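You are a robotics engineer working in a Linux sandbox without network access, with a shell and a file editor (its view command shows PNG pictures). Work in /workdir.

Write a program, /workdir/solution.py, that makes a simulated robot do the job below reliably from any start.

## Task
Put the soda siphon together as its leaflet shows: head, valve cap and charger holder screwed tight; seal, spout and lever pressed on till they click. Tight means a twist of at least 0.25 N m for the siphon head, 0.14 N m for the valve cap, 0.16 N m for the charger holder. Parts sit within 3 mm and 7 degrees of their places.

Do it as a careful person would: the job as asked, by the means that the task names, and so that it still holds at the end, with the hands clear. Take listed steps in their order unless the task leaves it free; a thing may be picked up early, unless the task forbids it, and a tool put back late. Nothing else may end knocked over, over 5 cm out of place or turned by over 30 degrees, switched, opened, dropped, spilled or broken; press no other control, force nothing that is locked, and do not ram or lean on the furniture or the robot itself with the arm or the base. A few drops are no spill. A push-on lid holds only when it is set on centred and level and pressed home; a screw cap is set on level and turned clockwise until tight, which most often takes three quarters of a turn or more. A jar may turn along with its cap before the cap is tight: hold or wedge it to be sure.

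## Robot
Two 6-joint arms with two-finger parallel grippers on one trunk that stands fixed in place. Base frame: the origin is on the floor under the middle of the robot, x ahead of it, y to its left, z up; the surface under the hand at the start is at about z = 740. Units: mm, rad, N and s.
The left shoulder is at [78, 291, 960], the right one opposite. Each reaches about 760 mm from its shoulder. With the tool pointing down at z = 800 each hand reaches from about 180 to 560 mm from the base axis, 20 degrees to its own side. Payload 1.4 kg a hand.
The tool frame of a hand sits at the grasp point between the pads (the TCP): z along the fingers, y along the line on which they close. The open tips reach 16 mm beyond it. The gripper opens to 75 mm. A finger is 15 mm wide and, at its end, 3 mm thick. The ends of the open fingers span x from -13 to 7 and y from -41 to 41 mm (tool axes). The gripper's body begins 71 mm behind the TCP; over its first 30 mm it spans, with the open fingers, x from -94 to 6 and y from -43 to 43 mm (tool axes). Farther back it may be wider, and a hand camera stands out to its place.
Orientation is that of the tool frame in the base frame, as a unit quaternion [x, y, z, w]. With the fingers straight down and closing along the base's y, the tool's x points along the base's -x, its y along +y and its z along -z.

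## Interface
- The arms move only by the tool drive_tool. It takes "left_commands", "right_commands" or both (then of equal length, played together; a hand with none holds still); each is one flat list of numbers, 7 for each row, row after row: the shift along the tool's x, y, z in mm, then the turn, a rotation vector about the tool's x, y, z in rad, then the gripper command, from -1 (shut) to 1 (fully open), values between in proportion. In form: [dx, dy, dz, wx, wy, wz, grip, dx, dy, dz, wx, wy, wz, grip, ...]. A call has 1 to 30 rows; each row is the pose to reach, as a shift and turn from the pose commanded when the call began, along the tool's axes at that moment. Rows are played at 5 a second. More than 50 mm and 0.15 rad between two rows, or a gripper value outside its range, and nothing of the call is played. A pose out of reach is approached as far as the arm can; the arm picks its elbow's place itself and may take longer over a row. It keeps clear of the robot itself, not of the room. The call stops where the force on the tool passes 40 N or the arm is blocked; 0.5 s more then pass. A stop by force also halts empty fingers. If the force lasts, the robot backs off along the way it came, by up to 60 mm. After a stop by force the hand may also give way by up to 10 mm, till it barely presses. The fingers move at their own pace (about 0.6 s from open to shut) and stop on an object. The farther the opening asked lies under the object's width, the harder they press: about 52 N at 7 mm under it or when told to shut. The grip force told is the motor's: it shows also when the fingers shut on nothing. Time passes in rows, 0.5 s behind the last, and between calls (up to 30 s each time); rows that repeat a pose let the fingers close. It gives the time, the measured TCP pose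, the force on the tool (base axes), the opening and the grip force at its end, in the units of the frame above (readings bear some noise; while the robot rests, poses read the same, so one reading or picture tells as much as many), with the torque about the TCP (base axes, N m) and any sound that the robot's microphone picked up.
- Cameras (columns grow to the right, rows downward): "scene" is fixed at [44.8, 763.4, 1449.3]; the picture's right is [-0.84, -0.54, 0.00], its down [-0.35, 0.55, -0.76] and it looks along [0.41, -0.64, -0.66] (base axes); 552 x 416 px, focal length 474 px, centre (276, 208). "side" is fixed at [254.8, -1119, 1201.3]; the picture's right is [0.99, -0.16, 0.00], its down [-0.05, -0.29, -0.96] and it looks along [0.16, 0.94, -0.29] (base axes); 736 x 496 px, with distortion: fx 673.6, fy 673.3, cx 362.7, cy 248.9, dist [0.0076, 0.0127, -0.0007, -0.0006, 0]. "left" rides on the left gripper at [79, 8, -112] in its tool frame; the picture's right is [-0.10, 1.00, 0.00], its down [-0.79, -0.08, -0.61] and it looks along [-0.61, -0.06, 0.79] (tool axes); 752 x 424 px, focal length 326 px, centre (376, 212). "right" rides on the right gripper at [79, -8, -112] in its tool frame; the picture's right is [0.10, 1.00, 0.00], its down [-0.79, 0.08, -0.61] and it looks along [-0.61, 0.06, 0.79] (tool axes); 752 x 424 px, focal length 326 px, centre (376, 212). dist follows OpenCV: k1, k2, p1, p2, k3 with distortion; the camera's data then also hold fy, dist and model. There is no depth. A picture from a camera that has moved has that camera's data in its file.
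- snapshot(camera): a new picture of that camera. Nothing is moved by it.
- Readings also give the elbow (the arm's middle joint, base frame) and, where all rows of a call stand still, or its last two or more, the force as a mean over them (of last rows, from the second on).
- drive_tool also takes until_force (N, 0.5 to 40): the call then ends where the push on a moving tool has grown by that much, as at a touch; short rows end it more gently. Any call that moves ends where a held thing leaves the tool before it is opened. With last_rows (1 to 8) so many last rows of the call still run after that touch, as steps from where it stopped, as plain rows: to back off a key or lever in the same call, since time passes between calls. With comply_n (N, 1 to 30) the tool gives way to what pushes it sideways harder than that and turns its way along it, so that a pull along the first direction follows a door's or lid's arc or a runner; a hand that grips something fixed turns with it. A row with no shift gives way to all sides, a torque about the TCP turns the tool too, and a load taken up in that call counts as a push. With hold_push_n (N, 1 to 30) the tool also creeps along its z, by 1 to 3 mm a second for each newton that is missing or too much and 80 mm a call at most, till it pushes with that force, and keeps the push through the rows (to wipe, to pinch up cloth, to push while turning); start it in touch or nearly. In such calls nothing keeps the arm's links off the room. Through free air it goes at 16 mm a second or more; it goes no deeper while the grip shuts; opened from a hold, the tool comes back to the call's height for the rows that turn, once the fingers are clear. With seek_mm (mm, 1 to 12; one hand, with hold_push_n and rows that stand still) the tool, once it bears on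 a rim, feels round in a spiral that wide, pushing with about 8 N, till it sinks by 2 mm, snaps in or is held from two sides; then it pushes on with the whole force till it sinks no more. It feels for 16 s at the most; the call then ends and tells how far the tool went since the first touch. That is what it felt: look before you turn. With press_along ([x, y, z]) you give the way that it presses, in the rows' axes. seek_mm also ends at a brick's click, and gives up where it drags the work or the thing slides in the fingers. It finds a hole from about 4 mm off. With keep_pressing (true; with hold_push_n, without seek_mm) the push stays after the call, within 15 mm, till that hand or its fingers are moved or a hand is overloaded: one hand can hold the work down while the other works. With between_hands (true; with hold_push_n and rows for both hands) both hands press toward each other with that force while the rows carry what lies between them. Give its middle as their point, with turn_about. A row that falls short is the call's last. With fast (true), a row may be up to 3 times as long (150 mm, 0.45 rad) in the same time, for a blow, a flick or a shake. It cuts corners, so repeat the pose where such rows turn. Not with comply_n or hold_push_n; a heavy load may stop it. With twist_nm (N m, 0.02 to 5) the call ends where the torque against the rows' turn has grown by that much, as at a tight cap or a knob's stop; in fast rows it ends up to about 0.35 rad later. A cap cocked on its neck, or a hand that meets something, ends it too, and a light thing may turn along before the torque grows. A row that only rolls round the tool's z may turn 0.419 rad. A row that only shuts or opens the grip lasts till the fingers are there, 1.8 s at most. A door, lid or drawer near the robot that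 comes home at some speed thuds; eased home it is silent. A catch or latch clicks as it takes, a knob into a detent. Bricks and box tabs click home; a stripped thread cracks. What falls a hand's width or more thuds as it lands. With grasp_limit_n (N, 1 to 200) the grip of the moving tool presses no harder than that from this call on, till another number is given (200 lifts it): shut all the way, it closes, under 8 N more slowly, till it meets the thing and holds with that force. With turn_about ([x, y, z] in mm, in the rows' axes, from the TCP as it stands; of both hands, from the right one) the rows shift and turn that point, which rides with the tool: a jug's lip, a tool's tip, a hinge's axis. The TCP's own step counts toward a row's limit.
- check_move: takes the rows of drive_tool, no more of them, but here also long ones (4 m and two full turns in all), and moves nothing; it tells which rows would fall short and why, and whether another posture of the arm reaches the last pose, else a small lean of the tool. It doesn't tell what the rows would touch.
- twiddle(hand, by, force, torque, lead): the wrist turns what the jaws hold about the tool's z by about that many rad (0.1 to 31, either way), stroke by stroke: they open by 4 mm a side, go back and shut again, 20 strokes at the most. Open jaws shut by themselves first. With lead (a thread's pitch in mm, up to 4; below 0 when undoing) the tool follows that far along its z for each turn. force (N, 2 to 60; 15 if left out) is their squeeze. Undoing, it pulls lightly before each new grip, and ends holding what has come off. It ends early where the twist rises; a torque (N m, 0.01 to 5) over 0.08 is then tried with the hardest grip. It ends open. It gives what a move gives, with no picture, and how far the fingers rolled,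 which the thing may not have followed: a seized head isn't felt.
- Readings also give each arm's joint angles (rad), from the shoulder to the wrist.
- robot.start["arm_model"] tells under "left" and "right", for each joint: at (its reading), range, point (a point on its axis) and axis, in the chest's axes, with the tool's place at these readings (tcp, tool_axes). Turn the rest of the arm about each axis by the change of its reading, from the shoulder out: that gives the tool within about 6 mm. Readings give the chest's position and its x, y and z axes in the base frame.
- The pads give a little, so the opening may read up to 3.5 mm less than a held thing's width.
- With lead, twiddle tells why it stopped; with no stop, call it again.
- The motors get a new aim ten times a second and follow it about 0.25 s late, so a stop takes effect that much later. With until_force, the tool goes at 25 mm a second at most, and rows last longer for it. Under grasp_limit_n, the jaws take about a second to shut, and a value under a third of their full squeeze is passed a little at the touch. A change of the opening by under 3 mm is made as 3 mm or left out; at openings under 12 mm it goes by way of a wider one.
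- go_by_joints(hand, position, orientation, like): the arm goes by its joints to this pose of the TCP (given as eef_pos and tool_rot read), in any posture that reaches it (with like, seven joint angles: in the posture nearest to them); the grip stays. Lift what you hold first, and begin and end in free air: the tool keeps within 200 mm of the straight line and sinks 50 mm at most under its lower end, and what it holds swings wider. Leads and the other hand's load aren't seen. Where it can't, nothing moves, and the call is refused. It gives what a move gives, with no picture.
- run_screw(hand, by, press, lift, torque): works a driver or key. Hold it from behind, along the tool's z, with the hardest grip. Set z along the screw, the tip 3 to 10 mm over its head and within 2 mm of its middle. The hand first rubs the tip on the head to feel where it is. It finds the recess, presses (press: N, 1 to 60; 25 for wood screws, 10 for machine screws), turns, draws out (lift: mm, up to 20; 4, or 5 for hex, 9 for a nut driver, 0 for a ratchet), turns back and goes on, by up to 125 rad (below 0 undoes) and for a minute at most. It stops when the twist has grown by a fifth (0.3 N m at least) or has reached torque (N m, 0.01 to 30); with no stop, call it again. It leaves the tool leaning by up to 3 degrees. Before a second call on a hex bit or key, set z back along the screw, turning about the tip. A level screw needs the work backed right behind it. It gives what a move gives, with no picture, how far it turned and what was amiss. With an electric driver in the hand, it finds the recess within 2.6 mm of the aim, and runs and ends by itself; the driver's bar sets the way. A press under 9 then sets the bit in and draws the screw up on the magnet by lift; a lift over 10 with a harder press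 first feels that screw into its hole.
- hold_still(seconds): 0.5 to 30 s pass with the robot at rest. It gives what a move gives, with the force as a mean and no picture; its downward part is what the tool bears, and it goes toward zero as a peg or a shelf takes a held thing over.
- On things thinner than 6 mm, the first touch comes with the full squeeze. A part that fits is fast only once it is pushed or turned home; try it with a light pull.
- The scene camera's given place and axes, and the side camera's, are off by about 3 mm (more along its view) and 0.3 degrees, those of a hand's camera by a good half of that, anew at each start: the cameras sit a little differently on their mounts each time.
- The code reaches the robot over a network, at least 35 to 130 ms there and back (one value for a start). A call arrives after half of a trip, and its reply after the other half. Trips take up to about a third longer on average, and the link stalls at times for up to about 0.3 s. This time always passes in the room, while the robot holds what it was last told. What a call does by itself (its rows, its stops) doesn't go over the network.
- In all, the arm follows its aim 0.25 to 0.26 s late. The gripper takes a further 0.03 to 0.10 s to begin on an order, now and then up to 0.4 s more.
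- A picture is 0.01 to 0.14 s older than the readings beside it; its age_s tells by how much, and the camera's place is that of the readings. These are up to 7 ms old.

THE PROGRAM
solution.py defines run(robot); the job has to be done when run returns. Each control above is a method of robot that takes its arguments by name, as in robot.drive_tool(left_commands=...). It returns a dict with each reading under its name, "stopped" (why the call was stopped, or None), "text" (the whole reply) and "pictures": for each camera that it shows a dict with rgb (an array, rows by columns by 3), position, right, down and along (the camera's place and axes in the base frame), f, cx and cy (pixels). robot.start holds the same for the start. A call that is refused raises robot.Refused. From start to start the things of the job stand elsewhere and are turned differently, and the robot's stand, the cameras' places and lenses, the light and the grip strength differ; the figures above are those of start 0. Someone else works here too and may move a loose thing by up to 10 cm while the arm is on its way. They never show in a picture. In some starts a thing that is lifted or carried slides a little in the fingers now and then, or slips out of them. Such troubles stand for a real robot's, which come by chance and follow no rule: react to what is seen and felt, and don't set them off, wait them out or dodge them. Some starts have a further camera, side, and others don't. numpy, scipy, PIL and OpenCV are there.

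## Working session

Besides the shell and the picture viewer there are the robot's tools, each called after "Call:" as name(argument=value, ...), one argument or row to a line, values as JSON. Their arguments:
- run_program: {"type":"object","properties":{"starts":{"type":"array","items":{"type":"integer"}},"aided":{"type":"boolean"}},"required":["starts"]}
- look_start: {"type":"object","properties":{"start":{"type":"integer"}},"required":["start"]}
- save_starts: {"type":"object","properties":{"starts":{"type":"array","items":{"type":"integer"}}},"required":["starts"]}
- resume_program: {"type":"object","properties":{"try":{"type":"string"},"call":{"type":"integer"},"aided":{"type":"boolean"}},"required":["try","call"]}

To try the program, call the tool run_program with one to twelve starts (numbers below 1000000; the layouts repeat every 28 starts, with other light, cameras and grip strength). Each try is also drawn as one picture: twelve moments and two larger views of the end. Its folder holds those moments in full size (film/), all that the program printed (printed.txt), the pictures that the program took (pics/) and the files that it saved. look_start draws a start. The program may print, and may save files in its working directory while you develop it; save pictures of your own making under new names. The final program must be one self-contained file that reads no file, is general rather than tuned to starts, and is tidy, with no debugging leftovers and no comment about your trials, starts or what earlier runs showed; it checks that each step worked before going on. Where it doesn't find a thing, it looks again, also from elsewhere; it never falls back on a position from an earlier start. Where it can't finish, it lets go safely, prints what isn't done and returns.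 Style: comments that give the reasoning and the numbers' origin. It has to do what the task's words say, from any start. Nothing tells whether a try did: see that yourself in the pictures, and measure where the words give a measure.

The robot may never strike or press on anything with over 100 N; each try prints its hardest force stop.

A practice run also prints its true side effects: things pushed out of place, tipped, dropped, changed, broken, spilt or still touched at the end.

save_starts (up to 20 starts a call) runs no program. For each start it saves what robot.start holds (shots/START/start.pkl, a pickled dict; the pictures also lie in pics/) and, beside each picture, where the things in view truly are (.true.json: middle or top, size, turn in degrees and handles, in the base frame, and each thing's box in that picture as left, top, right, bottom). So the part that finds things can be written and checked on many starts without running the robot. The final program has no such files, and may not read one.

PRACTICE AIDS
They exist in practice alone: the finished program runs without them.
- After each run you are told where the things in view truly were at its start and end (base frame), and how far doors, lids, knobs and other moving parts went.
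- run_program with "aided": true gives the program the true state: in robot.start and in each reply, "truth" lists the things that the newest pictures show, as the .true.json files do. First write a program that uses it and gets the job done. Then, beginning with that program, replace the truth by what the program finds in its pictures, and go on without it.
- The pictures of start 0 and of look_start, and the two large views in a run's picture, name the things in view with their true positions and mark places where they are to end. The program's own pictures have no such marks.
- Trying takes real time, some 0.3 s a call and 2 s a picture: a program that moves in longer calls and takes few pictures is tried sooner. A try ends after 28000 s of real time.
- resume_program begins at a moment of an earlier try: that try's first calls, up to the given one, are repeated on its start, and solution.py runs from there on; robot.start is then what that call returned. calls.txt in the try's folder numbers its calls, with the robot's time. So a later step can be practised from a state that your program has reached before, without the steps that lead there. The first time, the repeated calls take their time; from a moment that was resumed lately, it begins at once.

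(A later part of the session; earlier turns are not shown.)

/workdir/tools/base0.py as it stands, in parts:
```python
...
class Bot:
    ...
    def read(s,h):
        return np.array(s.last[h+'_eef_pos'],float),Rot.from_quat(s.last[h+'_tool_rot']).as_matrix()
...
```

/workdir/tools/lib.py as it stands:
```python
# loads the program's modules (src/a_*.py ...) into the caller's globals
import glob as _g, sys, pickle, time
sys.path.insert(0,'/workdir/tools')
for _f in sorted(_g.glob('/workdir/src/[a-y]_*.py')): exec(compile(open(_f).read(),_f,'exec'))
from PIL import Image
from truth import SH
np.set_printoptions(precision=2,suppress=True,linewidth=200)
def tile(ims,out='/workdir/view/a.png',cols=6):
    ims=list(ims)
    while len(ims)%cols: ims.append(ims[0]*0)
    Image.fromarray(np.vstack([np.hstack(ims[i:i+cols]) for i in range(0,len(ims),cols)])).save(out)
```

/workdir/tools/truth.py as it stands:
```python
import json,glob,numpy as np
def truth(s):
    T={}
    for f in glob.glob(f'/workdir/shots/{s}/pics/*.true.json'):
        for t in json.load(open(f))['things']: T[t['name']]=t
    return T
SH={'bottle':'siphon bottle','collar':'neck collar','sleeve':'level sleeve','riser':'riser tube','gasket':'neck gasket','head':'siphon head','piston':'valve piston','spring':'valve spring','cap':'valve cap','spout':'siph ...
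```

```bash
cd /workdir; cat src/i_skills.py
```

```text
# ---------------------------------------------------------------------------
# Looking, picking up and setting down
# ---------------------------------------------------------------------------

def aimed(hand, x, y, z, yaw, lean):
    """A tool pose of the left hand, or its mirror image for the right one."""
    return shift(x, SIDE[hand] * y, z) @ turn("z", SIDE[hand] * yaw) @ turn("y", -lean) @ DOWN


# These six views of each hand cover the table in reach, and their turns show the wrist's errors.
SURVEY = [(290, 190, 1010, 0, -2), (380, 220, 1030, 0, 14), (470, 220, 1050, 0, 30), (400, 90, 1000, 80, 0),
          (430, 330, 1000, -80, 0), (330, 300, 995, 90, -12)]
PARKED = (300, 430, 1030, 30, 14)
SQUEEZE = {"bottle": 200, "gasket": 10, "seal": 4, "spring": 10}  # N; rubber and the spring would give


class Hands(Planner):
    def __init__(self, robot):
        super().__init__(robot)
        self.held = dict.fromkeys(SIDE)  # the Hold that each hand grips

    def load(self, hand):
        return next((name for name in self.things() if self.parent[name] == hand), None)

    def look(self, hands, *wanted):
        """Takes pictures and learns from all in them. Tells which things were seen in place and which missed."""
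        pictures, seen = [self.snap(hand) for hand in hands], {}
        for name in wanted:
            if name not in SPINS and self.parent[name] == "head":
                self.find_swing(name, pictures)
        for picture in pictures:
            for name, there in self.see(picture, wanted).items():
                seen[name] = there or seen.get(name, False)
        return seen

    def miss(self, name):
        self.strayed.add(name)
        return Trouble(f"the {name} isn't where it was")

    def park(self, hand):
        goal = aimed(hand, *PARKED)
        if np.linalg.norm(gap(self.pose(hand), goal)[:3]) > 30:
            self.travel(hand, goal)

    def survey(self):
        """Pictures of the whole table. Every survey after the first takes them from a little elsewhere."""
        pictures, aside = [], np.array([40, 60, 15, 25, 5]) * bool(self.support)
        for hand in SIDE:
            self.park(hand)
        for hand in [hand for hand in SIDE if not self.held[hand]]:
            self.grip[hand] = OPEN
            for view in SURVEY:
                goal = aimed(hand, *(view + aside * self.chance.uniform(-1, 1, 5)))
                q = self.posture(hand, goal)
                if leeway(q) > 0 and Room(self, hand).clearance(goal, q, OPEN, True) > 20:
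                    self.travel(hand, goal)
                    pictures.append(self.snap(hand))
                    self.see_fingers(pictures[-1])
                    self.see(pictures[-1], [])
            self.park(hand)
        return pictures

    def close_views(self, hand, spot, radius):
        """Goes on to each of two views of a spot that lie at a wide angle."""
        across = None
        self.park(OTHER[hand])
        self.grip[hand] = OPEN
        for _ in range(2):
            if (view := self.viewpoint(hand, spot, radius, across)) is not None:
                self.travel(hand, view)
                yield
                across = spot - self.pose(hand + " eye")[:3, 3]

    def free_hand(self, spot):
        hand = "left" if spot[1] > 0 else "right"
        return OTHER[hand] if self.held[hand] else hand

    def inspect(self, name):
        """Seeks a thing in close pictures of where it was thought to be."""
        self.strayed.add(name)
        spot, pictures = apply(self.pose(name), SHAPES[name].middle), []
        hand, stack = self.free_hand(spot), name in self.parent.values()
        for _ in self.close_views(hand, spot + 40 * stack * UP, SHAPES[name].radius):
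            pictures.append(self.snap(hand))
            self.see(pictures[-1], [])
        if pictures:
            (self.find_siphon if stack else self.find)(pictures)

    def seek(self, name):
        """Looks for a thing where it last was, then all over the table."""
        self.inspect(name)
        if name in self.strayed and name not in self.parent.values():
            self.find(self.survey())
            if name not in self.strayed:
                self.inspect(name)
        if name in self.strayed:
            raise Trouble(f"the {name} is nowhere to be seen")

    def begin(self):
        """Finds all things on the table."""
        for hand in SIDE:
            x, y, z = self.read[hand][:3, 3]
            if z < 985:
                self.slide(hand, pose((min(x, 400), y, 990), self.read[hand]))
        pictures = self.survey()
        if self.top is None:
            # The boldest things set the cameras right. The leaflet comes next, as its print may pass for a small part.
            self.find(pictures, list(CUES)[:7])
            self.find_leaflet(pictures)
        self.find(pictures)
        self.find_table(pictures)
        if "bottle" not in self.strayed:
            self.floor = TABLE
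            for name in SEATS:
                if name not in self.strayed and self.support[name] < 0.6:
                    self.inspect(name)
                    self.support[name] = 1
        if missing := sorted(self.strayed - {"block"}):
            raise Trouble(f"the {missing[0]} is nowhere to be seen")

    def close_in(self, name, hand, T, opening, stops):
        """Brings a hand to the pose T on a thing, looking anew when it is so many mm from there."""
        anchors = {name} | ({"head"} if self.parent[name] == "head" else set())
        for back in stops:
            self.slide(hand, self.pose(name) @ T @ shift(z=-back))
            self.unsettle(name, 1 + back / 12)
            seen = self.look([hand], *anchors)
            if not any(seen.get(anchor) for anchor in anchors):
                raise self.miss(self.root(name))
            self.grip[hand] = opening
        goal = self.pose(name) @ T
        self.slide(hand, goal, 8)
        self.settle(hand, goal, within=0.7)

    def squeeze(self, name, hand, width, force):
        self.fingers(hand, 0, grasp_limit_n=force)
        if not self.grips(hand, width):
            raise self.miss(self.root(name))

    def grips(self, hand, width):
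        """Whether the fingers have stopped on something so wide. The pads give by up to 3.5 mm."""
        return max(width - 5, 0.6) < self.opening[hand] < width + 3

    def pick(self, name, grasp):
        hand, lift = grasp.hand, 25
        if self.parent[name]:
            lift = max(SEATS[name].entry + HOVER - self.height(name), 5)
        self.park(OTHER[hand])
        self.grip[hand] = OPEN
        self.travel(hand, self.pose(name) @ grasp.T @ shift(z=-BACK))
        self.close_in(name, hand, grasp.T, grasp.opening, (BACK, 18))
        self.squeeze(name, hand, grasp.hold.width, SQUEEZE.get(name, 30))
        # The pads centre the part between them and set its sides along them.
        pads = pose(apply(self.pose(name), grasp.hold.frame[:3, 3]), self.pose(hand))
        off = apply(inv(self.pose(hand)), pads[:3, 3])[1]
        self.hang(name, hand, pose(-off * pads[:3, 1]) @ self.pose(name), pads, (1, 0, 1, 1, 1, 1),
                  sigmas((0.5, 0.2, 0.5), (0.5, 1.5, 0.5)))
        self.held[hand] = grasp.hold
        goal = shift(z=lift) @ self.pose(hand)
        self.slide(hand, goal, 8)
        self.settle(hand, goal, within=6)  # a load makes the wrist sag
        self.look([hand], name)

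    def aim(self, kind, name, T):
        """The pose, spun as suits the arm, in which to leave a held part at a station; None if there is none."""
        hand, grasp = self.parent[name], inv(self.local[name])
        family = Family(self.held[hand], 0, spins(10 if name in SPINS else 360) @ grasp)
        _, best = kind(self, {hand: Room(self, hand, OTHER[hand])}, name, T, [family], 0.2).best(hand, 0)
        return None if best is None else T @ best @ inv(grasp)

    def let_go(self, name, parent, T, spread, play):
        hand = self.parent[name]
        self.fingers(hand, self.held[hand].width + 2 * play)
        self.add(name, parent, inv(self.pose(parent)) @ T, spread)
        self.held[hand] = None

    def set_down(self, name, T=None):
        """Puts a held thing on the table: at a pose if that can be done, else wherever it can."""
        anywhere = (resting(name, tilt, *spot, degrees)
                    for spot in itertools.islice(self.free_spots(name, SHAPES[name].radius), 6)
                    for tilt in RESTS[name] for degrees in range(0, 360, 30))
        aims = (self.aim(OnTable, name, T) for T in itertools.chain([] if T is None else [T], anywhere))
        hand, T = self.parent[name], next((T for T in aims if T is not None), None)
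        if T is None:
            raise Trouble(f"the {name} can't be set down")
        self.park(OTHER[hand])
        self.travel(hand, shift(z=25) @ T @ inv(self.local[name]))
        self.unsettle(name)
        self.look([hand], name)
        goal = shift(z=4) @ T @ inv(self.local[name])
        self.slide(hand, goal, 8)
        self.step(hand, (0, 0, TABLE - 1 - apply(self.pose(name), SHAPES[name].skin)[:, 2].min()), 1.5)
        T = pose(gap(T, self.pose(name))[:3] * (1, 1, 0)) @ T
        self.let_go(name, None, T, resting_spread(name, T, 4, 4), PLAY)
        self.withdraw(hand, BACK)
        self.loosen(hand, sigmas(2, 0.3))
        if not self.look([hand], name).get(name):
            self.seek(name)

    def move_bottle(self):
        """Stands the bottle where both arms can work on it, and it is in the way of as little as may be."""
        if self.parent["bottle"]:
            return self.set_down("bottle")
        rooms, kinds = self.rooms(), families("bottle")
        here = OnTable(self, rooms, "bottle", self.pose("bottle"), kinds)
        for spot in itertools.islice(self.free_spots("bottle", 45), 4):
            if np.linalg.norm(spot - here.T[:2, 3]) < 25:
                return
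            there = OnTable(self, rooms, "bottle", shift(*spot, TABLE), kinds)
            if grasp := transfer(here, there):
                self.pick("bottle", grasp)
                return self.set_down("bottle", there.T)

    def fetch(self, name):
        """Takes a part in hand so that it can be fitted, by way of the table if need be."""
        for _ in range(3):
            grasp, stop = self.plan(name)
            if grasp is None:
                raise Trouble(f"there is no way to take the {name}")
            self.pick(name, grasp)
            if stop is None:
                return
            self.set_down(name, stop.T)
        raise Trouble(f"the {name} doesn't come to lie as it should")


# ---------------------------------------------------------------------------
# Fitting the parts
# ---------------------------------------------------------------------------

class Fitter(Hands):
    def __init__(self, robot):
        super().__init__(robot)
        self.seated, self.done = set(), []  # parts that are on their seats, and those that need nothing more

    def tool_for(self, name, height, aside=(0, 0, 0), spun=None):
        """The tool's pose that has the held part above its seat."""
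        seat = self.seat(name)
        if name in SPINS:
            seat = seat @ turn("z", heading((inv(seat) @ (self.pose(name) if spun is None else spun))[:3, 0]))
        return pose(aside) @ seat @ shift(z=height) @ inv(self.local[name])

    def watch(self, hand, spot):
        """Brings the other hand's camera to see a spot from the side."""
        other = OTHER[hand]
        view = self.viewpoint(other, spot, 12, spot - self.pose(hand + " eye")[:3, 3])
        if view is not None:
            self.grip[other] = OPEN
            self.travel(other, view)

    def carry(self, name):
        """Takes a held part to just above its entry, with the other hand watching."""
        hand, entry, T = self.parent[name], SEATS[name].entry, self.aim(OnSeat, name, self.seat(name))
        if T is None:
            self.set_down(name)
            raise Trouble(f"the {name} can't be fitted as it was held")
        self.park(OTHER[hand])
        self.travel(hand, self.tool_for(name, entry + HOVER + 3, spun=T))
        self.watch(hand, apply(T, (0, 0, entry + 3)))

    def sight(self, name, doubt):
        """Looks with both cameras at a held part and its seat, which may both have moved a little."""
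        hand, base = self.parent[name], SEATS[name].parent
        for share in (doubt, 4):
            self.unsettle(name, share)
            self.unsettle(base, share / 2)
            seen = self.look([hand, OTHER[hand]], name, base)
            if seen.get(name, True) and seen.get(base, True):
                return
        if not seen.get(base, True):
            raise self.miss("bottle")
        raise Trouble(f"the {name} has turned in the fingers")

    def lower(self, name, goal, aside):
        """Lowers a held part towards a height above its seat; tells whether it got there.

        The arm is a spring of 1 to 3 N/mm, so a part that is caught shows as a lag behind the command. Short steps
        keep that lag, and the push, small.
        """
        hand, lag = self.parent[name], -1.0  # friction alone takes up a millimetre when the arm turns back
        while (now := self.height(name)) > goal + 0.7:
            way = gap(self.pose(name), self.seat(name))[:3] + aside
            down = min(2.5 if now > SEATS[name].entry - 16 or lag > 1 else 8, max(now - goal, 1.5))
            self.step(hand, (*np.clip(0.4 * way[:2], -0.5, 0.5), -down), max(down / 3, 1.3))
            lag = max(lag + down - (now - self.height(name)), 0)
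            if lag > 2.8:
                return False
        return True

    def insert(self, name):
        """Pecks at a seat till the part goes in as far as the fingers allow.

        The closest fits have 0.4 mm of play, and both the pictures and each move are off by about as much. So a
        part that is caught is lifted a little and tried again close by, in a widening pattern.
        """
        hand, level = self.parent[name], SEATS[name].entry
        self.sight(name, 1.5)
        self.slide(hand, self.tool_for(name, level + HOVER), 6)
        for peck in range(20):
            aside = 0.25 * math.sqrt(peck) * turn("z", 137.5 * peck)[:3, 0]
            if peck % 5 == 0:
                self.slide(hand, self.tool_for(name, level + 4), 4)
                self.sight(name, 0.5 if peck else 0.2)
            self.slide(hand, self.tool_for(name, level + 3, aside), 4)
            self.settle(hand, self.tool_for(name, level + 2, aside), self.local[name][:3, 3])
            goal = release_height(name, inv(self.local[name]), self.held[hand].width) + 1
            if self.lower(name, goal, aside):
                # A light part may have been pushed up between the pads instead.
                self.sight(name, 1)
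                if self.height(name) < goal + 2.5:
                    return
            level = min(self.height(name) + 0.5, SEATS[name].entry)
        raise Trouble(f"the {name} doesn't go in")

    def release(self, name):
        """Lets a part go in its seat, and checks that it stays there."""
        hand, seat = self.parent[name], SEATS[name]
        T = self.tool_for(name, seat.loose * (name in THREADS or name in CLICKS)) @ self.local[name]
        # A spout or lever droops by 6 degrees on its pin, and may swing on it.
        spread = sigmas((0.7, 0.7, 2), (1.5, 1.5, 3) if name in SPINS else (2, 5, 0))
        self.let_go(name, seat.parent, T, np.diag(spread ** 2), 3)
        self.withdraw(hand, 35)
        self.check(name, [hand, OTHER[hand]], seat.loose, 5 if name in SPINS else 12)

    def check(self, name, hands, height, tilt):
        """Makes sure that a part sits at a height above its seat, unless it is hidden in there."""
        def looks():
            yield hands
            self.loosen(name, sigmas((1.5, 1.5, 5), 5))
            yield hands
            spot = apply(self.seat(name), (0, 0, SEATS[name].entry))
            hand = self.free_hand(spot)
            for _ in self.close_views(hand, spot, 15):
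                yield [hand]

        for cameras in looks():
            seen = self.look(cameras, name, SEATS[name].parent).get(name)
            off = inv(self.seat(name) @ shift(z=height)) @ self.pose(name)
            if seen is not False and np.abs(off[:3, 3]).max() < 2.7 and angle(off[:3, 2], UP) < tilt:
                return self.seated.add(name)
        self.seated.discard(name)
        if not seen:
            self.strayed.add(name)
        raise Trouble(f"the {name} doesn't sit as it should")
```

```bash
cd /workdir; cat src/j_fasten.py src/k_job.py src/z_debug.py; cat tools/full.py tools/exp_begin.py tools/build.py tools/ed.py
```

```text
# ---------------------------------------------------------------------------
# Screwing and pressing
# ---------------------------------------------------------------------------

# Where each screwed part is gripped, and the twist (N m) that the task asks for.
THREADS = {"head": (Hold(shift(z=53), 22.4), 0.25), "cap": (Hold(shift(z=11), 32), 0.14),
           "holder": (Hold(shift(z=62), 29.6), 0.16)}
# Where each part that clicks is pressed. Spout and lever are gripped, since they lock at whatever bearing they have
# when they click. The seal ends flush with its ring, so the fingertips, 10 mm apart, just bear on it.
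CLICKS = {"spout": Hold(shift(z=13), 15.4, False), "seal": Hold(shift(z=9.7), 10), "lever": Hold(shift(z=39), 15.8, False)}


def from_above(middle, degrees, lean, depth):
    """Tool poses that lean about the pads' line, with the fingertips so deep beyond a point."""
    return pose(middle) @ np.array([turn("z", a) for a in degrees]) @ turn("y", -lean) @ DOWN @ shift(-1, 0, depth - 16)


class Fastener(Fitter):
    def downward(self, hand, force):
        """A push from the fingertips that ends well within the bottle's foot, and so can't tip it."""
        way = self.pose("bottle")[:3, 3] - apply(self.pose(hand), (0, 0, 12))
        return force * unit(way * (0.7, 0.7, 1))

    def stroke(self, name, degrees=None):
        """The cost, hand, first tool pose on the seat, and sweep of the best stroke that turns a screwed part.

        With degrees, it is the whole siphon that is to turn so far, with this part for a handle.
        """
        hold, options = THREADS[name][0], []
        middle = apply(self.seat(name) @ shift(z=self.height(name) if name in self.seated else 0), hold.frame[:3, 3])
        axis = self.pose("bottle")[:3, 3] if degrees else middle
        sweeps = np.arange(0, min(degrees or 150, 150) + 10, 10)
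        turns = pose(axis) @ np.array([turn("z", -a) for a in sweeps]) @ pose(-axis)
        for hand, room in self.rooms(name).items():
            for lean in (10, 15, 20, 25, 35):
                firsts = from_above(middle, range(0, 360, 10), lean, 8)
                poses = turns[:, None] @ firsts
                postures = self.posture(hand, np.array([poses, shift(z=-10) @ poses, poses @ shift(z=-20)]))
                free = leeway(postures).min(axis=0) > 0.08
                clear = [within and room.clearance(T, q, hold.width + 2 * PLAY) > 3
                         for T, q, within in zip(firsts, postures[0, 0], free[0])]
                free &= [np.roll(clear, 0 if degrees else k) for k in range(len(sweeps))]
                sweep = 10 * free.cumprod(axis=0).sum(axis=0) - 10
                if sweep.max() >= min(40, sweeps[-1]):
                    first = np.flatnonzero(sweep == sweep.max())
                    options.append(((sweeps[-1] - sweep.max()) / 30 + lean / 15, hand,
                                    inv(self.seat(name)) @ firsts[first[len(first) // 2]], sweep.max()))
        return min(options, key=lambda option: option[0], default=(np.inf, None, None, 0))

    def reach(self, name, hand, T, opening):
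        """Takes a hand to 20 mm short of a pose on the siphon."""
        if hand is None:
            raise Trouble(f"no hand can get at the {name}")
        self.park(OTHER[hand])
        self.grip[hand] = opening
        self.travel(hand, self.seat(name) @ T @ shift(z=-20))

    def turn_siphon(self, degrees):
        """Turns the siphon clockwise on the table by its topmost screwed part, which can't come loose that way."""
        name = [name for name in THREADS if name in self.done][-1]
        width = THREADS[name][0].width
        while degrees > 7:
            _, hand, T, sweep = self.stroke(name, degrees)
            self.reach(name, hand, T, width + 2 * PLAY)
            self.close_in(name, hand, inv(self.pose(name)) @ self.seat(name) @ T, width + 2 * PLAY, (20,))
            self.squeeze(name, hand, width, 200)
            before = self.pose("head")
            turned = self.spin(hand, self.pose("bottle")[:3, 3], min(sweep, degrees))
            self.local["bottle"] = self.local["bottle"] @ turn("z", -turned)
            self.fingers(hand, width + 2 * PLAY)
            self.withdraw(hand, 25)
            self.loosen("bottle", sigmas((3, 3, 0), (0, 0, 5)))
            seen = self.look([hand], name, "head")
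            if not (seen.get(name) or seen.get("head")):
                raise self.miss("bottle")
            degrees -= max((-heading((inv(before) @ self.pose("head"))[:3, 0]) + 20) % 360 - 20, 5)

    def screw(self, name):
        """Screws a part down, stroke by stroke. All three threads take three turns."""
        (hold, torque), seat = THREADS[name], SEATS[name]
        _, hand, T, sweep = self.stroke(name)
        self.reach(name, hand, T, hold.width + 2 * PLAY)
        first, total = (self.seat(name) @ T)[:3, :3], 0
        while total < 1500:
            middle = apply(self.pose(name), hold.frame[:3, 3])
            grasp = inv(self.pose(name)) @ pose(middle, first) @ shift(-1, 0, 8 - 16)
            self.close_in(name, hand, grasp, hold.width + 2 * PLAY, (0,) if total else (20, 0))
            self.squeeze(name, hand, hold.width, 200)
            # Pressed on the table, the bottle stands a twist of 0.025 N m for each newton.
            self.bear(hand, self.downward(hand, 12))
            middle = apply(self.pose(name), hold.frame[:3, 3])
            turned, tight = self.spin(hand, middle, sweep, twist_nm=0.15), False
            if self.last["stopped"]:
                more, tight = self.tighten(hand, middle, torque)
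                turned += more
            self.bear(hand, np.zeros(3))
            self.fingers(hand, hold.width + 2 * PLAY)
            sunk = min(seat.loose * turned / 1080, self.height(name))
            self.local[name] = self.local[name] @ shift(z=-sunk) @ turn("z", -turned)
            self.loosen(name, sigmas((0, 0, 0.3), (0, 0, 5)))
            self.unsettle(name, 3 if tight else 2)
            if tight:
                self.withdraw(hand, 25)
                return self.check(name, [hand], 0, 4)
            self.look([hand], name, "head")
            self.spin(hand, middle, -turned)
            total += max(turned, 30)
        self.seated.discard(name)
        raise Trouble(f"the thread of the {name} doesn't take")

    def tighten(self, hand, middle, torque):
        """Twists in small steps up to twice the torque. Tells how far that went and whether the torque was reached.

        The joints' friction puts up to 0.15 N m into the reading, and the bottle turns along before it can do harm.
        """
        self.bear(hand, self.downward(hand, 7 + 55 * torque))
        turned, most = 0, 0
        for _ in range(8):
            turned += self.spin(hand, middle, 2)
            most = max(most, self.last[hand + "_ft_torque"][2])
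            if most > 2 * torque + 0.1:
                break
        turned += self.spin(hand, middle, -2)
        return turned, most > torque + 0.15

    def pressing(self, name):
        """The cost, hand and tool pose on the seat that suit pressing a part home."""
        hold, options = CLICKS[name], []
        middle = apply(self.seat(name), hold.frame[:3, 3])
        bearings = np.arange(0, 360, 15 if hold.round else 180) + heading(self.seat(name)[:3, 0])
        poses = np.concatenate([from_above(middle, bearings, lean, 0) for lean in range(-15, 36, 5)])
        poses = poses @ (shift(x=-0.3) if hold.round else shift(z=7))
        line = unit((self.pose("bottle")[:3, 3] - middle) * (0.7, 0.7, 1))
        for hand, room in self.rooms(name).items():
            postures = self.posture(hand, np.array([poses, shift(z=-15) @ poses, poses @ shift(z=-25)]))
            # The wrist is soft, so it had best lie on the line of the push.
            wrists = poses[:, :3] @ np.r_[-WRIST_TO_TCP, 1] - middle
            costs = strain(postures, 0.1).max(axis=0) + np.linalg.norm(np.cross(wrists, line), axis=1) / 25
            opening = hold.width + (0 if hold.round else 2 * PLAY)
            cost, index = cheapest(costs + self.whim(len(costs)), lambda k: crowding(
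                room.clearance(shift(z=4) @ poses[k], postures[0, k], opening)), 20)
            if index is not None:
                options.append((cost, hand, inv(self.seat(name)) @ poses[index]))
        return min(options, key=lambda option: option[0], default=(np.inf, None, None))

    def press(self, name):
        hold, (_, hand, T) = CLICKS[name], self.pressing(name)
        opening = hold.width + (0 if hold.round else 2 * PLAY)
        self.reach(name, hand, T, opening)
        self.watch(hand, apply(self.pose(name), hold.frame[:3, 3]))
        self.unsettle(name, 2)
        self.look([hand, OTHER[hand]], name, "head")
        if hold.round:
            above = shift(z=self.height(name) + 3)
            self.close_in(name, hand, inv(self.pose(name)) @ self.seat(name) @ above @ T, opening, (4,))
            self.step(hand, -3 * UP, 1)
        else:
            self.close_in(name, hand, T, opening, (8,))
            self.squeeze(name, hand, hold.width, 200)
            self.straighten(name, hand)
        clicked = self.push(hand)
        self.fingers(hand, opening)
        self.withdraw(hand, 25)
        if clicked:
            self.local[name] = self.local[name] @ shift(z=-self.height(name))
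        self.loosen(name, sigmas((0.2, 0.2, 1.5), 2))
        self.unsettle(name, 2)
        if not clicked:
            self.check(name, [hand, OTHER[hand]], SEATS[name].loose, 12)
            raise Trouble(f"the {name} doesn't click")
        self.look([hand, OTHER[hand]], name, "head")

    def straighten(self, name, hand):
        """Sets a gripped part upright on its pin and turns it to its bearing."""
        for _ in range(5):
            self.loosen(name, sigmas(0.2, 2))
            self.unsettle(name, 0.5)
            seen = self.look([hand, OTHER[hand]], name, "head").get(name)
            off = gap(self.pose(name), self.seat(name)) * (0, 0, 0, 1, 1, 1)
            if seen and np.abs(off / sigmas(1, (3, 3, 1.5))).max() < 1:
                return
            straight = nudge(self.pose(name), off)
            self.slide(hand, straight @ inv(self.pose(name)) @ self.pose(hand), 4)
            self.local[name] = inv(self.pose("head")) @ straight
        raise Trouble(f"the {name} doesn't come to point the right way")

    def push(self, hand):
        """Pushes ever harder till something clicks, staying under the robot's force stop at 40 N."""
        start, way, clicked = apply(self.pose(hand), (0, 0, 16)), self.downward(hand, 1), False
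        for force in range(6, 60, 3):
            reply = self.bear(hand, force * way)
            clicked = any(sound in reply.get("heard", "") for sound in ("snap", "click"))
            slid = np.linalg.norm((apply(self.pose(hand), (0, 0, 16)) - start)[:2]) > 12
            if clicked or slid or reply["stopped"] or np.linalg.norm(reply[hand + "_ft_force"]) > 37:
                break
        self.bear(hand, np.zeros(3))
        return clicked


# ---------------------------------------------------------------------------
# The job
# ---------------------------------------------------------------------------

TRIES = 7  # for each step


class Job(Fastener):
    def effort(self, name):
        """The cost of what is still to do with a part, as the siphon now stands."""
        cost = self.stroke(name)[0] if name in THREADS else self.pressing(name)[0] if name in CLICKS else 0
        if name in self.seated:
            return cost
        rooms, kinds = self.rooms(name), families(name)
        here, seat = OnTable(self, rooms, name, self.pose(name), kinds), OnSeat(self, rooms, name, self.seat(name), kinds)
        # A grasp that can't be had where the part lies can be had after setting it down elsewhere.
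        costs = np.minimum(here.rough, np.minimum.reduceat(here.bias(), here.starts[:-1]) + 4)
        costs += seat.rough + [family.cost for family in kinds]

        def further(index):
            row, kind = divmod(index, len(kinds))
            return seat.best(list(rooms)[row], kind)[0] - seat.rough[row, kind]

        # What can't be fastened as it stands may yet be after another turn.
        return cheapest(costs.ravel(), further, 8)[0] + min(cost, 12)

    def orient(self, name):
        """Turns the siphon so that a seat off its axis lies well for the hands."""
        if not SEATS[name].T[:2, 3].any():
            return
        start, turns = self.local["bottle"], np.arange(0, 360, 30)

        def further(index):
            self.local["bottle"] = start @ turn("z", -turns[index])
            return self.effort(name)

        _, index = cheapest((turns > 0) * 2 + turns / 180, further, len(turns))
        self.local["bottle"] = start
        if index:
            self.turn_siphon(turns[index])

    def mount(self, name):
        if name not in self.seated:
            if self.parent[name] not in SIDE:
                self.orient(name)
                self.fetch(name)
            self.carry(name)
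            self.insert(name)
            self.release(name)
        if name in THREADS or name in CLICKS:
            if self.effort(name) > 8:
                self.orient(name)
            (self.screw if name in THREADS else self.press)(name)
        self.done.append(name)

    def recover(self):
        """Ends any push, takes the hands out of the work, and finds again what has strayed."""
        for hand in SIDE:
            name = self.load(hand)
            if self.force[hand].any():
                self.bear(hand, np.zeros(3))
            if name:
                self.fingers(hand, 0)
                if not self.grips(hand, self.held[hand].width):
                    T = resting(name, RESTS[name][0], *self.pose(name)[:2, 3], 0)
                    self.add(name, None, T, resting_spread(name, T, 5, 5))
                    self.strayed.add(name)
                    self.held[hand] = name = None
            if name in SEATS and np.linalg.norm(gap(self.pose(name), self.seat(name))[:2]) < 15:
                self.slide(hand, shift(z=max(SEATS[name].entry + HOVER - self.height(name), 0)) @ self.pose(hand), 6)
            elif not name and Room(self, hand).clearance_at(self.q[hand]) < 15:
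                self.fingers(hand, self.opening[hand] + PLAY)
                self.withdraw(hand, BACK)
        if self.setbacks % 3 == 0 and "bottle" in self.parent.values():
            self.strayed.add("bottle")
        for name in self.things():
            if name in self.strayed:
                self.seek(name)

    def attempt(self, step, *args):
        """Does a step, starting over from where things stand after each setback."""
        for self.setbacks in range(TRIES):
            try:
                if self.setbacks:
                    self.recover()
                return step(*args)
            except (Trouble, self.robot.Refused) as trouble:
                print(f"Setback: {trouble}.")
        raise Trouble("too many setbacks")

    def finish(self):
        """Leaves both hands empty and clear of everything."""
        for hand in SIDE:
            if name := self.load(hand):
                self.set_down(name)
        for hand in SIDE:
            self.grip[hand] = OPEN
            self.park(hand)

    def work(self):
        self.attempt(self.begin)
        self.attempt(self.move_bottle)
        for name in SEATS:
            self.attempt(self.mount, name)


def run(robot):
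    job = Job(robot)
    try:
        job.work()
    except Trouble:
        print("Not done:", ", ".join(name for name in SEATS if name not in job.done))
        job.strayed.clear()
        job.attempt(job.recover)
    else:
        print("The siphon is put together.")
    job.attempt(job.finish)


# ======================= development harness (not part of the final program) =======================
import pickle, time, base64, zlib, traceback
from PIL import Image
np.set_printoptions(precision=2, suppress=True, linewidth=220)
TRUE = {'bottle':'siphon bottle','collar':'neck collar','sleeve':'level sleeve','riser':'riser tube','gasket':'neck gasket','head':'siphon head','piston':'valve piston','spring':'valve spring','cap':'valve cap','spout':'siphon spout','seal':'inlet seal','charger':'gas charger','holder':'charger holder','lever':'siphon lever'}
LOG = open('log.txt', 'w', buffering=1) if 'OFFLINE' not in globals() else None
CALLS = LOG and open('calls.pkl', 'wb')
def log(*a):
    if LOG: print(*a, file=LOG)

class Spy:
    def __init__(s, robot, n=0): s.r, s.n, s.start, s.Refused, s.truth = robot, n, robot.start, robot.Refused, {}
    def __getattr__(s, k):
        f = getattr(s.r, k)
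        def call(**kw):
            s.n += 1; r = f(**kw)
            for t in r.get('truth') or []: s.truth[t['name']] = t
            if k != 'snapshot' and 'time_s' in r:
                h = kw.get('hand') or ('left' if 'left_commands' in kw else 'right'); c = kw.get(h + '_commands', [])
                pickle.dump((s.n, k, kw, {a: b for a, b in r.items() if a not in ('pictures', 'truth')}), CALLS); CALLS.flush()
                extra = [l for l in r['text'].split('\n') if l and not l.startswith(('left_', 'right_', 'time_s', 'chest', 'left joints allow', 'right joints allow'))]
                log(f"  #{s.n} {r['time_s']:.1f} {k[:5]} {h[0]} n{len(c)//7}", np.array(c[-7:]), {a: b for a, b in kw.items() if 'commands' not in a} or '', '->', r[h + '_eef_pos'], 'F', r[h + '_ft_force'], 'M', r[h + '_ft_torque'], 'w', r[h + '_gripper_width'], r[h + '_gripper_force'], extra or '')
            return r
        return call

_see = Sight.see
def see(self, picture, names, others=True):
    before = {n: (self.pose(n), self.spread(n, self.recall(picture))) for n in self.things()}; T0 = picture.T
    seen = _see(self, picture, names, others)
    if LOG and others:
        n = self.robot.n; self.recall(picture); im = cv2.resize(picture.rgb, None, fx=2, fy=2, interpolation=cv2.INTER_CUBIC)
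        for name in self.things():
            o = Outline(picture, SHAPES[name], self.pose(name), self.bodies(name))
            for u in o.uv * 2 + 0.5: cv2.circle(im, (int(u[0] * 16), int(u[1] * 16)), 8, {True: (0, 255, 0), False: (255, 0, 255), None: (0, 200, 255)}[seen.get(name)], -1, cv2.LINE_AA, 4)
        Image.fromarray(picture.rgb).save(f'r{n:04d}.png'); Image.fromarray(im[::-1, ::-1]).save(f'o{n:04d}.jpg', quality=85)
        held = [m for m in self.things() if self.parent[m] in SIDE]
        log(f'  #{n} look {picture.hand[0]}', 'seen', ' '.join(m.upper() if m in names else m[:3] for m in seen if seen[m]), '| MISSED' * (not all(seen.values())), *[m.upper() if m in names else m[:3] for m in seen if not seen[m]],
            *[f'| {m} rel {offs(self, m)} sd {np.sqrt(np.diag(self.spread(m, SEATS[m].parent))) * (1, 1, 1, 57, 57, 57)}' for m in held if m in SEATS])
        pickle.dump((picture.hand, picture.T, {m: self.pose(m) for m in self.things()}, {h: (self.pose(h), self.opening[h]) for h in SIDE}, seen, T0, before, np.median(self.whites[picture.hand], axis=0)), open(f'o{n:04d}.pkl', 'wb'))
    return seen
Sight.see = see

def offs(self, m):
    D = inv(pose(self.seat(m)[:3, 3])) @ self.pose(m)
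    return np.r_[D[:3, 3], np.degrees(D[:2, 2])]

def tr(self, *names):
    return {n: (t['centre'], t['foot_top_z'], t['tilt'], t['yaw']) for n in names if (t := self.robot.truth.get(TRUE[n]))}

def checkpoint(self, tag):
    d = {k: v for k, v in self.__dict__.items() if k not in ('robot', 'last', 'album', 'latest', 'chance')}
    d['held'] = {h: g and g.__dict__ for h, g in self.held.items()}
    pickle.dump((self.robot.n, d), open(f'cp_{tag}.pkl', 'wb')); log('CHECKPOINT', tag, self.robot.n)

def start(robot, cls):
    if 'RESUME' in globals():
        n, d = pickle.loads(zlib.decompress(base64.b64decode(RESUME))); self = cls(Spy(robot, n)); self.__dict__.update(d); self.take(robot.start)
        self.held = {h: g and Hold(**g) for h, g in self.held.items()}
        return self
    return cls(Spy(robot))

def brief(f):
    def run(robot):
        try: f(robot)
        except Exception as e:
            log(traceback.format_exc()); print('EXC', repr(e), [f'{x.name}:{x.lineno}' for x in traceback.extract_tb(e.__traceback__)][-4:])
    return run

_lower = Fitter.lower
def lower(self, name, goal, aside):
    o = offs(self, name); ok = _lower(self, name, goal, aside); log('PECK', name, ok, 'aim', np.array(aside)[:2], 'from', o, 'to', offs(self, name)); return ok
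Fitter.lower = lower

def traced(cls, name, tag=False):
    f = getattr(cls, name)
    def g(self, *a, **k):
        if tag and LOG: checkpoint(self, f'{self.robot.n}_{name}_{a[0] if a else ""}')
        log('>>', name, *[x for x in a if isinstance(x, (str, int, float, np.integer))]); t = time.time()
        try: r = f(self, *a, **k)
        except Trouble as e: log('!!', name, e); raise
        if name in ('tighten', 'push'): log('<<', name, r)
        if name in ('release', 'screw', 'press'): log('<<', name, a[0], offs(self, a[0]).round(1), 'yaw', round(heading((inv(self.seat(a[0])) @ self.pose(a[0]))[:3, 0]), 1), tr(self, a[0], 'head'))
        return r
    setattr(cls, name, g)
for _n in 'survey inspect seek pick set_down carry check turn_siphon tighten straighten push orient recover release'.split(): traced(Job, _n)
for _n in 'mount insert screw press move_bottle'.split(): traced(Job, _n, True)
_run = run
@brief
def run(robot):
    global Job
    J = Job; job = start(robot, J); Job = lambda robot: job
    try: _run(robot)
    finally: Job = J; print('time', job.last['time_s'], 'calls', job.robot.n)
@brief
def run(robot):
    self = start(robot, Job); self.attempt(self.begin); checkpoint(self, 'begun')
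    out = []
    for m in ['bottle', *SEATS]:
        t = self.robot.truth.get(TRUE[m]); e = t and np.linalg.norm((apply(self.pose(m), SHAPES[m].middle) - t['centre'])[:2])
        if not t or e > 22: out.append(f'{m} {e}')
    print('BAD', out, 'calls', self.robot.n, 'edge', PLACES[self.top[:, 60].argmax(), 0, 0])
# build.py [experiment.py] [run/cp_tag]  -> solution.py (dev);  build.py final -> solution.py without the harness
import sys,glob,pickle,zlib,base64
a=sys.argv[1:]; s=''.join(open(f).read() for f in sorted(glob.glob('/workdir/src/[a-y]_*.py')))
if a!=['final']:
    s+=open('/workdir/src/z_debug.py').read()
    for x in a:
        if x.endswith('.py'): s+='\n'+open(x).read()
        else:
            b=open(f'/workdir/runs/{x}.pkl','rb').read(); s+='\nRESUME=%r\n'%base64.b64encode(zlib.compress(b))
            import pickletools; print('resume at call',next(arg for op,arg,_ in pickletools.genops(b) if op.name.startswith('BININT')))
open('/workdir/solution.py','w').write(s); compile(s,'solution.py','exec')
def sub(f,a,b,n=1):
    f='/workdir/src/'+f if '/' not in f else f
    s=open(f).read(); assert a in s,(f,a); open(f,'w').write(s.replace(a,b) if n==0 else s.replace(a,b,n))
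def between(f,a,b,new):
    "replaces from the start of a up to (not including) b"
    f='/workdir/src/'+f if '/' not in f else f
    s=open(f).read(); i=s.index(a); j=s.index(b,i+1) if b else len(s); open(f,'w').write(s[:i]+new+s[j:])
```

```bash
cd /workdir; ls runs | tail -15; for s in 2831 2836 2838; do d=$(ls -d runs/040*$s* 2>/dev/null); echo $d; ls $d | head -30 | tr '\n' ' '; echo; cat $d/printed.txt | tail -5; tail -4 $d/log.txt | cut -c1-200; tail -3 $d/calls.txt | cut -c1-200; done; free -m; cat tools/t_find.py; cat tools/fake.py; cat tools/t_plan.py
```

```text
039_start2802
039_start2803
039_start2806
040_start2828
040_start2829
040_start2830
040_start2831
040_start2832
040_start2833
040_start2834
040_start2835
040_start2836
040_start2837
040_start2838
040_start2839
runs/040_start2831
calls.pkl calls.txt film film.png log.txt o0005.jpg o0005.pkl o0007.jpg o0007.pkl o0009.jpg o0009.pkl o0011.jpg o0011.pkl o0014.jpg o0014.pkl o0017.jpg o0017.pkl o0020.jpg o0020.pkl o0022.jpg o0022.pkl o0024.jpg o0024.pkl o0026.jpg o0026.pkl o0029.jpg o0029.pkl o0032.jpg o0032.pkl pics 
  #30 75.5 drive r n22 [ 3.01 92.6   2.03 -0.11 -0.05  1.59  1.  ]  -> [341.3, -318.3, 1001.2] F [4.0, -0.3, 2.1] M [-0.02, 0.06, 0.02] w 75.0 0.1 
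  #31 80.3 drive r n21 [13.19 15.92  4.75 -0.08  0.07  1.38  1.  ]  -> [330.6, -298.3, 998.5] F [4.1, -0.9, 1.3] M [-0.02, -0.02, 0.06] w 75.0 0.0 
  #32 look r seen  
  #33 85.1 drive r n18 [-122.22  -28.39  -62.57   -0.01   -0.42   -1.06    1.  ]  -> [301.1, -429.8, 1033.1] F [2.0, -0.4, 0.9] M [0.09, 0.03, -0.02] w 75.0 0.1 
31 80.3 s drive_tool
32 80.5 s snapshot
33 85.1 s drive_tool
runs/040_start2836
calls.pkl calls.txt film film.png log.txt o0004.jpg o0004.pkl o0006.jpg o0006.pkl o0008.jpg o0008.pkl o0010.jpg o0010.pkl o0013.jpg o0013.pkl o0016.jpg o0016.pkl o0019.jpg o0019.pkl o0021.jpg o0021.pkl o0023.jpg o0023.pkl o0025.jpg o0025.pkl o0028.jpg o0028.pkl o0031.jpg o0031.pkl pics 
  #29 71.3 drive r n22 [ 3.04 91.99  2.41 -0.12 -0.05  1.59  1.  ]  -> [340.0, -318.1, 1001.7] F [5.2, -1.5, 2.8] M [-0.04, 0.05, 0.04] w 74.9 0.1 
  #30 76.1 drive r n21 [11.84 15.92  5.25 -0.09  0.07  1.38  1.  ]  -> [331.4, -298.6, 998.5] F [3.4, -0.9, 0.9] M [-0.02, 0.01, 0.05] w 74.9 0.1 
  #31 look r seen  
  #32 80.7 drive r n18 [-121.79  -29.16  -62.79   -0.01   -0.42   -1.06    1.  ]  -> [301.2, -430.6, 1033.5] F [-1.6, 1.5, -2.7] M [0.06, -0.01, -0.01] w 74.9 0.0 
30 76.1 s drive_tool
31 76.1 s snapshot
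32 80.7 s drive_tool
runs/040_start2838
calls.pkl calls.txt film film.png log.txt o0005.jpg o0005.pkl o0007.jpg o0007.pkl o0009.jpg o0009.pkl o0011.jpg o0011.pkl o0014.jpg o0014.pkl o0017.jpg o0017.pkl o0020.jpg o0020.pkl o0022.jpg o0022.pkl o0024.jpg o0024.pkl o0026.jpg o0026.pkl o0029.jpg o0029.pkl o0032.jpg o0032.pkl pics 
  #30 72.7 drive r n22 [ 3.99 92.21  2.71 -0.11 -0.05  1.59  1.  ]  -> [341.2, -318.8, 1000.8] F [5.5, -0.9, 2.6] M [-0.03, 0.01, 0.07] w 75.0 0.1 
  #31 77.5 drive r n21 [13.21 16.45  4.43 -0.08  0.07  1.38  1.  ]  -> [329.6, -298.0, 1000.4] F [3.5, -0.9, 1.5] M [-0.02, -0.01, 0.03] w 75.0 0.0 
  #32 look r seen  
  #33 82.1 drive r n18 [-122.91  -27.55  -60.68   -0.02   -0.42   -1.06    1.  ]  -> [302.6, -429.4, 1031.6] F [1.6, 0.2, 0.2] M [0.01, 0.01, -0.02] w 75.0 0.0 
31 77.5 s drive_tool
32 77.5 s snapshot
33 82.1 s drive_tool
               total        used        free      shared  buff/cache   available
Mem:            3984         345        3670          13         186        3639
Swap:              0           0           0
# t_find.py RUN_startN.. [-v part]: repeats the first survey of a run offline, against the truth
exec(open('/workdir/tools/fake.py').read())
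import glob,os
def survey(run):
    d=glob.glob(f'/workdir/runs/{run}*')[0]; w=Job.__new__(Job); Sight.__init__(w); w.grip=dict.fromkeys(SIDE,OPEN); w.floor=TABLE; w.held=dict.fromkeys(SIDE); w.setbacks=0; w.chance=np.random.default_rng(0); w.seated=set(); w.done=[]
    if os.path.exists(d+'/log.pkl'):
        pics=[]
        for tag,h,r in pickle.load(open(d+'/log.pkl','rb')):
            if tag=='survey': w.take(r); pics.append(w.develop(h,r['pictures'][h])); w.see_fingers(pics[-1])
        return w,pics,int(d.split('start')[1])
    txt=open(d+'/log.txt').read().split('CHECKPOINT')[0]; ns=[int(l.split()[0][1:]) for l in txt.split('\n') if ' look ' in l][:(10 if run<'040' else 12)]; pics=[]
    for n in ns: pics.append(picture(w,run,n)); w.see_fingers(pics[-1])
    return w,pics,int(d.split('start')[1])
def report(w,s):
    t=truth(s%28); out=[]
    for m in CUES:
        tt=t.get(SH.get(m,'draining block'))
        if m in w.strayed: out.append(m+' MISSING'); continue
        if tt and (e:=np.linalg.norm((apply(w.pose(m),SHAPES[m].middle)-tt['centre'])[:2]))>22: out.append(f'{m} off {e:.0f}')
    return out
if __name__=='__main__':
    args=sys.argv[1:]; v=None
    if '-v' in args: v=args[args.index('-v')+1]; args=args[:args.index('-v')]
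    for run in args:
        w,pics,s=survey(run); t0=time.time()
        if v:
            l0=w.likeliest
            def lk(name,pictures):
                if name==v:
                    for i,src in enumerate(pictures):
                        w.recall(src); print(i,'leads',[a.round(0) for a,_ in w.leads(src,name)])
                        for T in w.guesses(src,name):
                            sp=resting_spread(name,T,3,3)+w.spread(w.recall(src),None,T); fs=[Fit(p,SHAPES[name],T,sp+w.spread(w.recall(p),None,T),w.bodies()) for p in pictures]
                            e=np.array([w.evidence(name,f) for f in fs]); print('   ',T[:3,3].round(0),round(angle(T[:3,2],UP)),'sum',e.sum().round(2),e.round(2))
                return l0(name,pictures)
            w.likeliest=lk
        w.find(pics,list(CUES)[:7]); w.find_leaflet(pics); w.find(pics); print(run,round(time.time()-t0),'s',report(w,s),flush=True)
# a kinematic stand-in for planning tests: perfect arms, things where the truth says
exec(open('/workdir/tools/lib.py').read())
from truth import truth
def world(s,cls=None):
    class F(cls or Job):
        def is_table(self,spot,r): return True
    self=F.__new__(F); Sight.__init__(self); self.grip=dict.fromkeys(SIDE,OPEN); self.floor=TABLE; self.held=dict.fromkeys(SIDE); self.album=[]; self.setbacks=0; self.chance=np.random.default_rng(0); self.seated=set(); self.done=[]; self.strayed=set()
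    for h in SIDE: T=aimed(h,*PARKED); self.note(h,T,joints(h,T))
    t=truth(s); self.top=PLACES[...,0]>200
    for m in list(SH)+['block','leaflet']:
        tt=t.get(SH.get(m,{'block':'draining block'}.get(m,m)))
        if not tt: continue
        x,y=tt['centre'][:2]; a=tt['yaw']; tilt=RESTS[m][0]
        if m=='leaflet': self.add(m,None,shift(x,y,TABLE)@turn('z',a+90)@shift(x=-67),np.zeros((6,6))); continue
        if m=='spout': tilt,a=-92,a+177
        if m=='lever': tilt=-90
        if m in('sleeve','charger') and tt['tilt']>45: tilt=RESTS[m][1]
        self.add(m,None,resting(m,tilt,x,y,a),np.zeros((6,6)))
    return self
def load(cp,cls=None):
    import glob
    run,tag=cp.split('/'); n,d=pickle.load(open(sorted(glob.glob(f'/workdir/runs/{run}*/cp_{tag}.pkl'))[0],'rb'))
    self=world(0,cls); self.__dict__.update(d); self.held={h:g and Hold(**g) for h,g in self.held.items()}; return self
def why(w,name):
    rooms,kinds=w.rooms(),families(name)
    here,seat=OnTable(w,rooms,name,w.pose(name),kinds),OnSeat(w,rooms,name,w.seat(name),kinds)
    print(name,len(kinds),'families')
    for r,h in enumerate(SIDE):
        for k,f in enumerate(kinds):
            if np.isfinite(here.rough[r,k]+seat.rough[r,k]): print(h,k,f.hold.frame[:3,3],'lean',round(angle(f.poses[0][:3,2],-UP)),'c',round(f.cost,1),'low',seat.low[seat.starts[k]].round(1),'rough',here.rough[r,k].round(1),seat.rough[r,k].round(1),'best',round(here.best(h,k)[0],1),round(seat.best(h,k)[0],1))
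def replies(run):
    import glob
    f=open(glob.glob(f'/workdir/runs/{run}*/calls.pkl')[0],'rb'); out={}
    try:
        while True: n,k,kw,r=pickle.load(f); out[n]=r
    except EOFError: return out
def picture(w,run,n):
    "the picture of call n, developed by the belief w"
    import glob
    d=glob.glob(f'/workdir/runs/{run}*')[0]; R=replies(run); w.take(R[max(k for k in R if k<n)]); hand=pickle.load(open(f'{d}/o{n:04d}.pkl','rb'))[0]
    return w.develop(hand,dict(rgb=np.array(Image.open(f'{d}/r{n:04d}.png').convert('RGB')),f=326.2,cx=376,cy=212))
def draw(w,pic,names=None,k=1):
    w.recall(pic); im=cv2.resize(pic.rgb,None,fx=k,fy=k,interpolation=cv2.INTER_CUBIC)
    for m in names or w.things():
        for u in Outline(pic,SHAPES[m],w.pose(m),w.bodies(m)).uv*k+(k-1)/2: cv2.circle(im,(int(u[0]*16),int(u[1]*16)),10,(255,0,255),-1,cv2.LINE_AA,4)
    return im[::-1,::-1]
def verbose(w):
    m0=w.match
    def match(p,name,slack=0.):
        f,H=m0(p,name,slack); print('  match',p.hand,name,slack,'n',len(f.outline),'shown %.2f edges %.2f col %.2f off2 %.1f'%(f.outline.shown,f.edges,f.colour,f.off@f.off),f.good,gap(w.pose(name),f.T)*(1,1,1,57,57,57)); return f,H
    w.match=match
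def staged(s,upto,spot=None):
    "layout s with the bottle moved and all parts before upto fitted"
    w=world(s); r=w.rooms(); k=families('bottle'); here=OnTable(w,r,'bottle',w.pose('bottle'),k)
    for spot in [spot] if spot else itertools.islice(w.free_spots('bottle',45),4):
        if transfer(here,OnTable(w,r,'bottle',shift(*spot,TABLE),k)): w.local['bottle']=shift(*spot,TABLE); break
    for m in SEATS:
        if m==upto: break
        w.add(m,SEATS[m].parent,SEATS[m].T,np.zeros((6,6))); w.seated.add(m); w.done.append(m)
    return w
exec(open('/workdir/tools/fake.py').read())
ORDER=list(SEATS)
for s in map(int,sys.argv[1:]):
    w=world(s); t0=time.time(); out=[]
    r=w.rooms(); k=families('bottle'); here=OnTable(w,r,'bottle',w.pose('bottle'),k)
    for spot in itertools.islice(w.free_spots('bottle',45),4):
        g=transfer(here,OnTable(w,r,'bottle',shift(*spot,TABLE),k))
        if g: w.local['bottle']=shift(*spot,TABLE); break
    out.append(f'{spot} {g and round(g.cost,1)}')
    for m in ORDER:
        if m not in w.parent: out.append(m+' ?'); w.add(m,SEATS[m].parent,SEATS[m].T,np.zeros((6,6))); continue
        txt=m[:3]; t1=time.time()
        def ts(d): w.local['bottle']=w.local['bottle']@turn('z',-d); out.append(f'turn{d}')
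        w.turn_siphon=ts; w.orient(m)
        for i in range(3):
            g,stop=w.plan(m); txt+=f' {g.hand[0]}{g.cost:.1f}/{angle(g.T[:3,2],-UP):.0f}' if g else ' NONE'
            if stop is None: break
            w.local[m]=stop.T; txt+='>'
        w.add(m,SEATS[m].parent,SEATS[m].T@(turn('z',-90) if m=='head' else pose()),np.zeros((6,6))); w.seated.add(m)
        if m in THREADS or m in CLICKS: txt+=f' e{w.effort(m):.1f}'
        out.append(txt+(f' ({time.time()-t1:.0f}s)' if time.time()-t1>15 else '')); w.done.append(m)
    print(s,' | '.join(out),round(time.time()-t0),flush=True)
```

```bash
cd /workdir; export OPENBLAS_NUM_THREADS=1; dmesg 2>/dev/null | tail -5; for s in 2831 2836 2838; do wc -c runs/040_start$s/printed.txt; ls runs/040_start$s | grep -v '^[or]0' | tr '\n' ' '; echo; done; (/usr/bin/time -v python tools/t_find.py 040_start2831 2>&1 | grep -E 'start|Maximum res|Elapsed' || python tools/t_find.py 040_start2831) & (python -c "
import sys,resource
sys.argv=['x','040_start2836','040_start2838']
exec(open('tools/t_find.py').read())
print(resource.getrusage(0).ru_maxrss/1024)"); wait
```

```text
0 runs/040_start2831/printed.txt
calls.pkl calls.txt film film.png log.txt pics printed.txt solution.py 
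0 runs/040_start2836/printed.txt
calls.pkl calls.txt film film.png log.txt pics printed.txt solution.py 
0 runs/040_start2838/printed.txt
calls.pkl calls.txt film film.png log.txt pics printed.txt solution.py 
040_start2836 39 s []
040_start2831 78 s ['sleeve MISSING', 'spring off 376']
040_start2838 41 s []
669.25
```

```bash
cd /workdir; ls runs/040_start2831/pics | head; cat runs/040_start2831/pics/$(ls runs/040_start2831/pics | grep json | head -1); echo; grep -c . runs/040_start2831/calls.txt; cat tools/lib.py; cat tools/truth.py; cat tools/sh.py
```

```text
000_left.json
000_left.png
000_right.json
000_right.png
000_scene.json
000_scene.png
000_side.json
000_side.png
007_left.json
007_left.png
{"position": [142.5, 501.9, 1144.3], "right": [0.0928, 0.9957, 0.0074], "down": [0.788, -0.0779, 0.6108], "along": [0.6087, -0.0509, -0.7918], "f": 326.2, "cx": 376.0, "cy": 212.0, "age_s": 0.122}
33
# loads the program's modules (src/a_*.py ...) into the caller's globals
import glob as _g, sys, pickle, time
sys.path.insert(0,'/workdir/tools')
for _f in sorted(_g.glob('/workdir/src/[a-y]_*.py')): exec(compile(open(_f).read(),_f,'exec'))
from PIL import Image
from truth import SH
np.set_printoptions(precision=2,suppress=True,linewidth=200)
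def tile(ims,out='/workdir/view/a.png',cols=6):
    ims=list(ims)
    while len(ims)%cols: ims.append(ims[0]*0)
    Image.fromarray(np.vstack([np.hstack(ims[i:i+cols]) for i in range(0,len(ims),cols)])).save(out)
import json,glob,numpy as np
def truth(s):
    T={}
    for f in glob.glob(f'/workdir/shots/{s}/pics/*.true.json'):
        for t in json.load(open(f))['things']: T[t['name']]=t
    return T
SH={'bottle':'siphon bottle','collar':'neck collar','sleeve':'level sleeve','riser':'riser tube','gasket':'neck gasket','head':'siphon head','piston':'valve piston','spring':'valve spring','cap':'valve cap','spout':'siphon spout','seal':'inlet seal','charger':'gas charger','holder':'charger holder','lever':'siphon lever'}
# sh.py RUN n.. : overlays of whole pictures, two a row
import sys,glob
from PIL import Image
d=glob.glob(f'/workdir/runs/{sys.argv[1]}*')[0]; ns=sys.argv[2:]
W=Image.new('RGB',(752*2,424*((len(ns)+1)//2)))
for i,n in enumerate(ns): W.paste(Image.open(f'{d}/o{int(n):04d}.jpg').resize((752,424),Image.LANCZOS),(752*(i%2),424*(i//2)))
W.save('/workdir/view/a.png')
```

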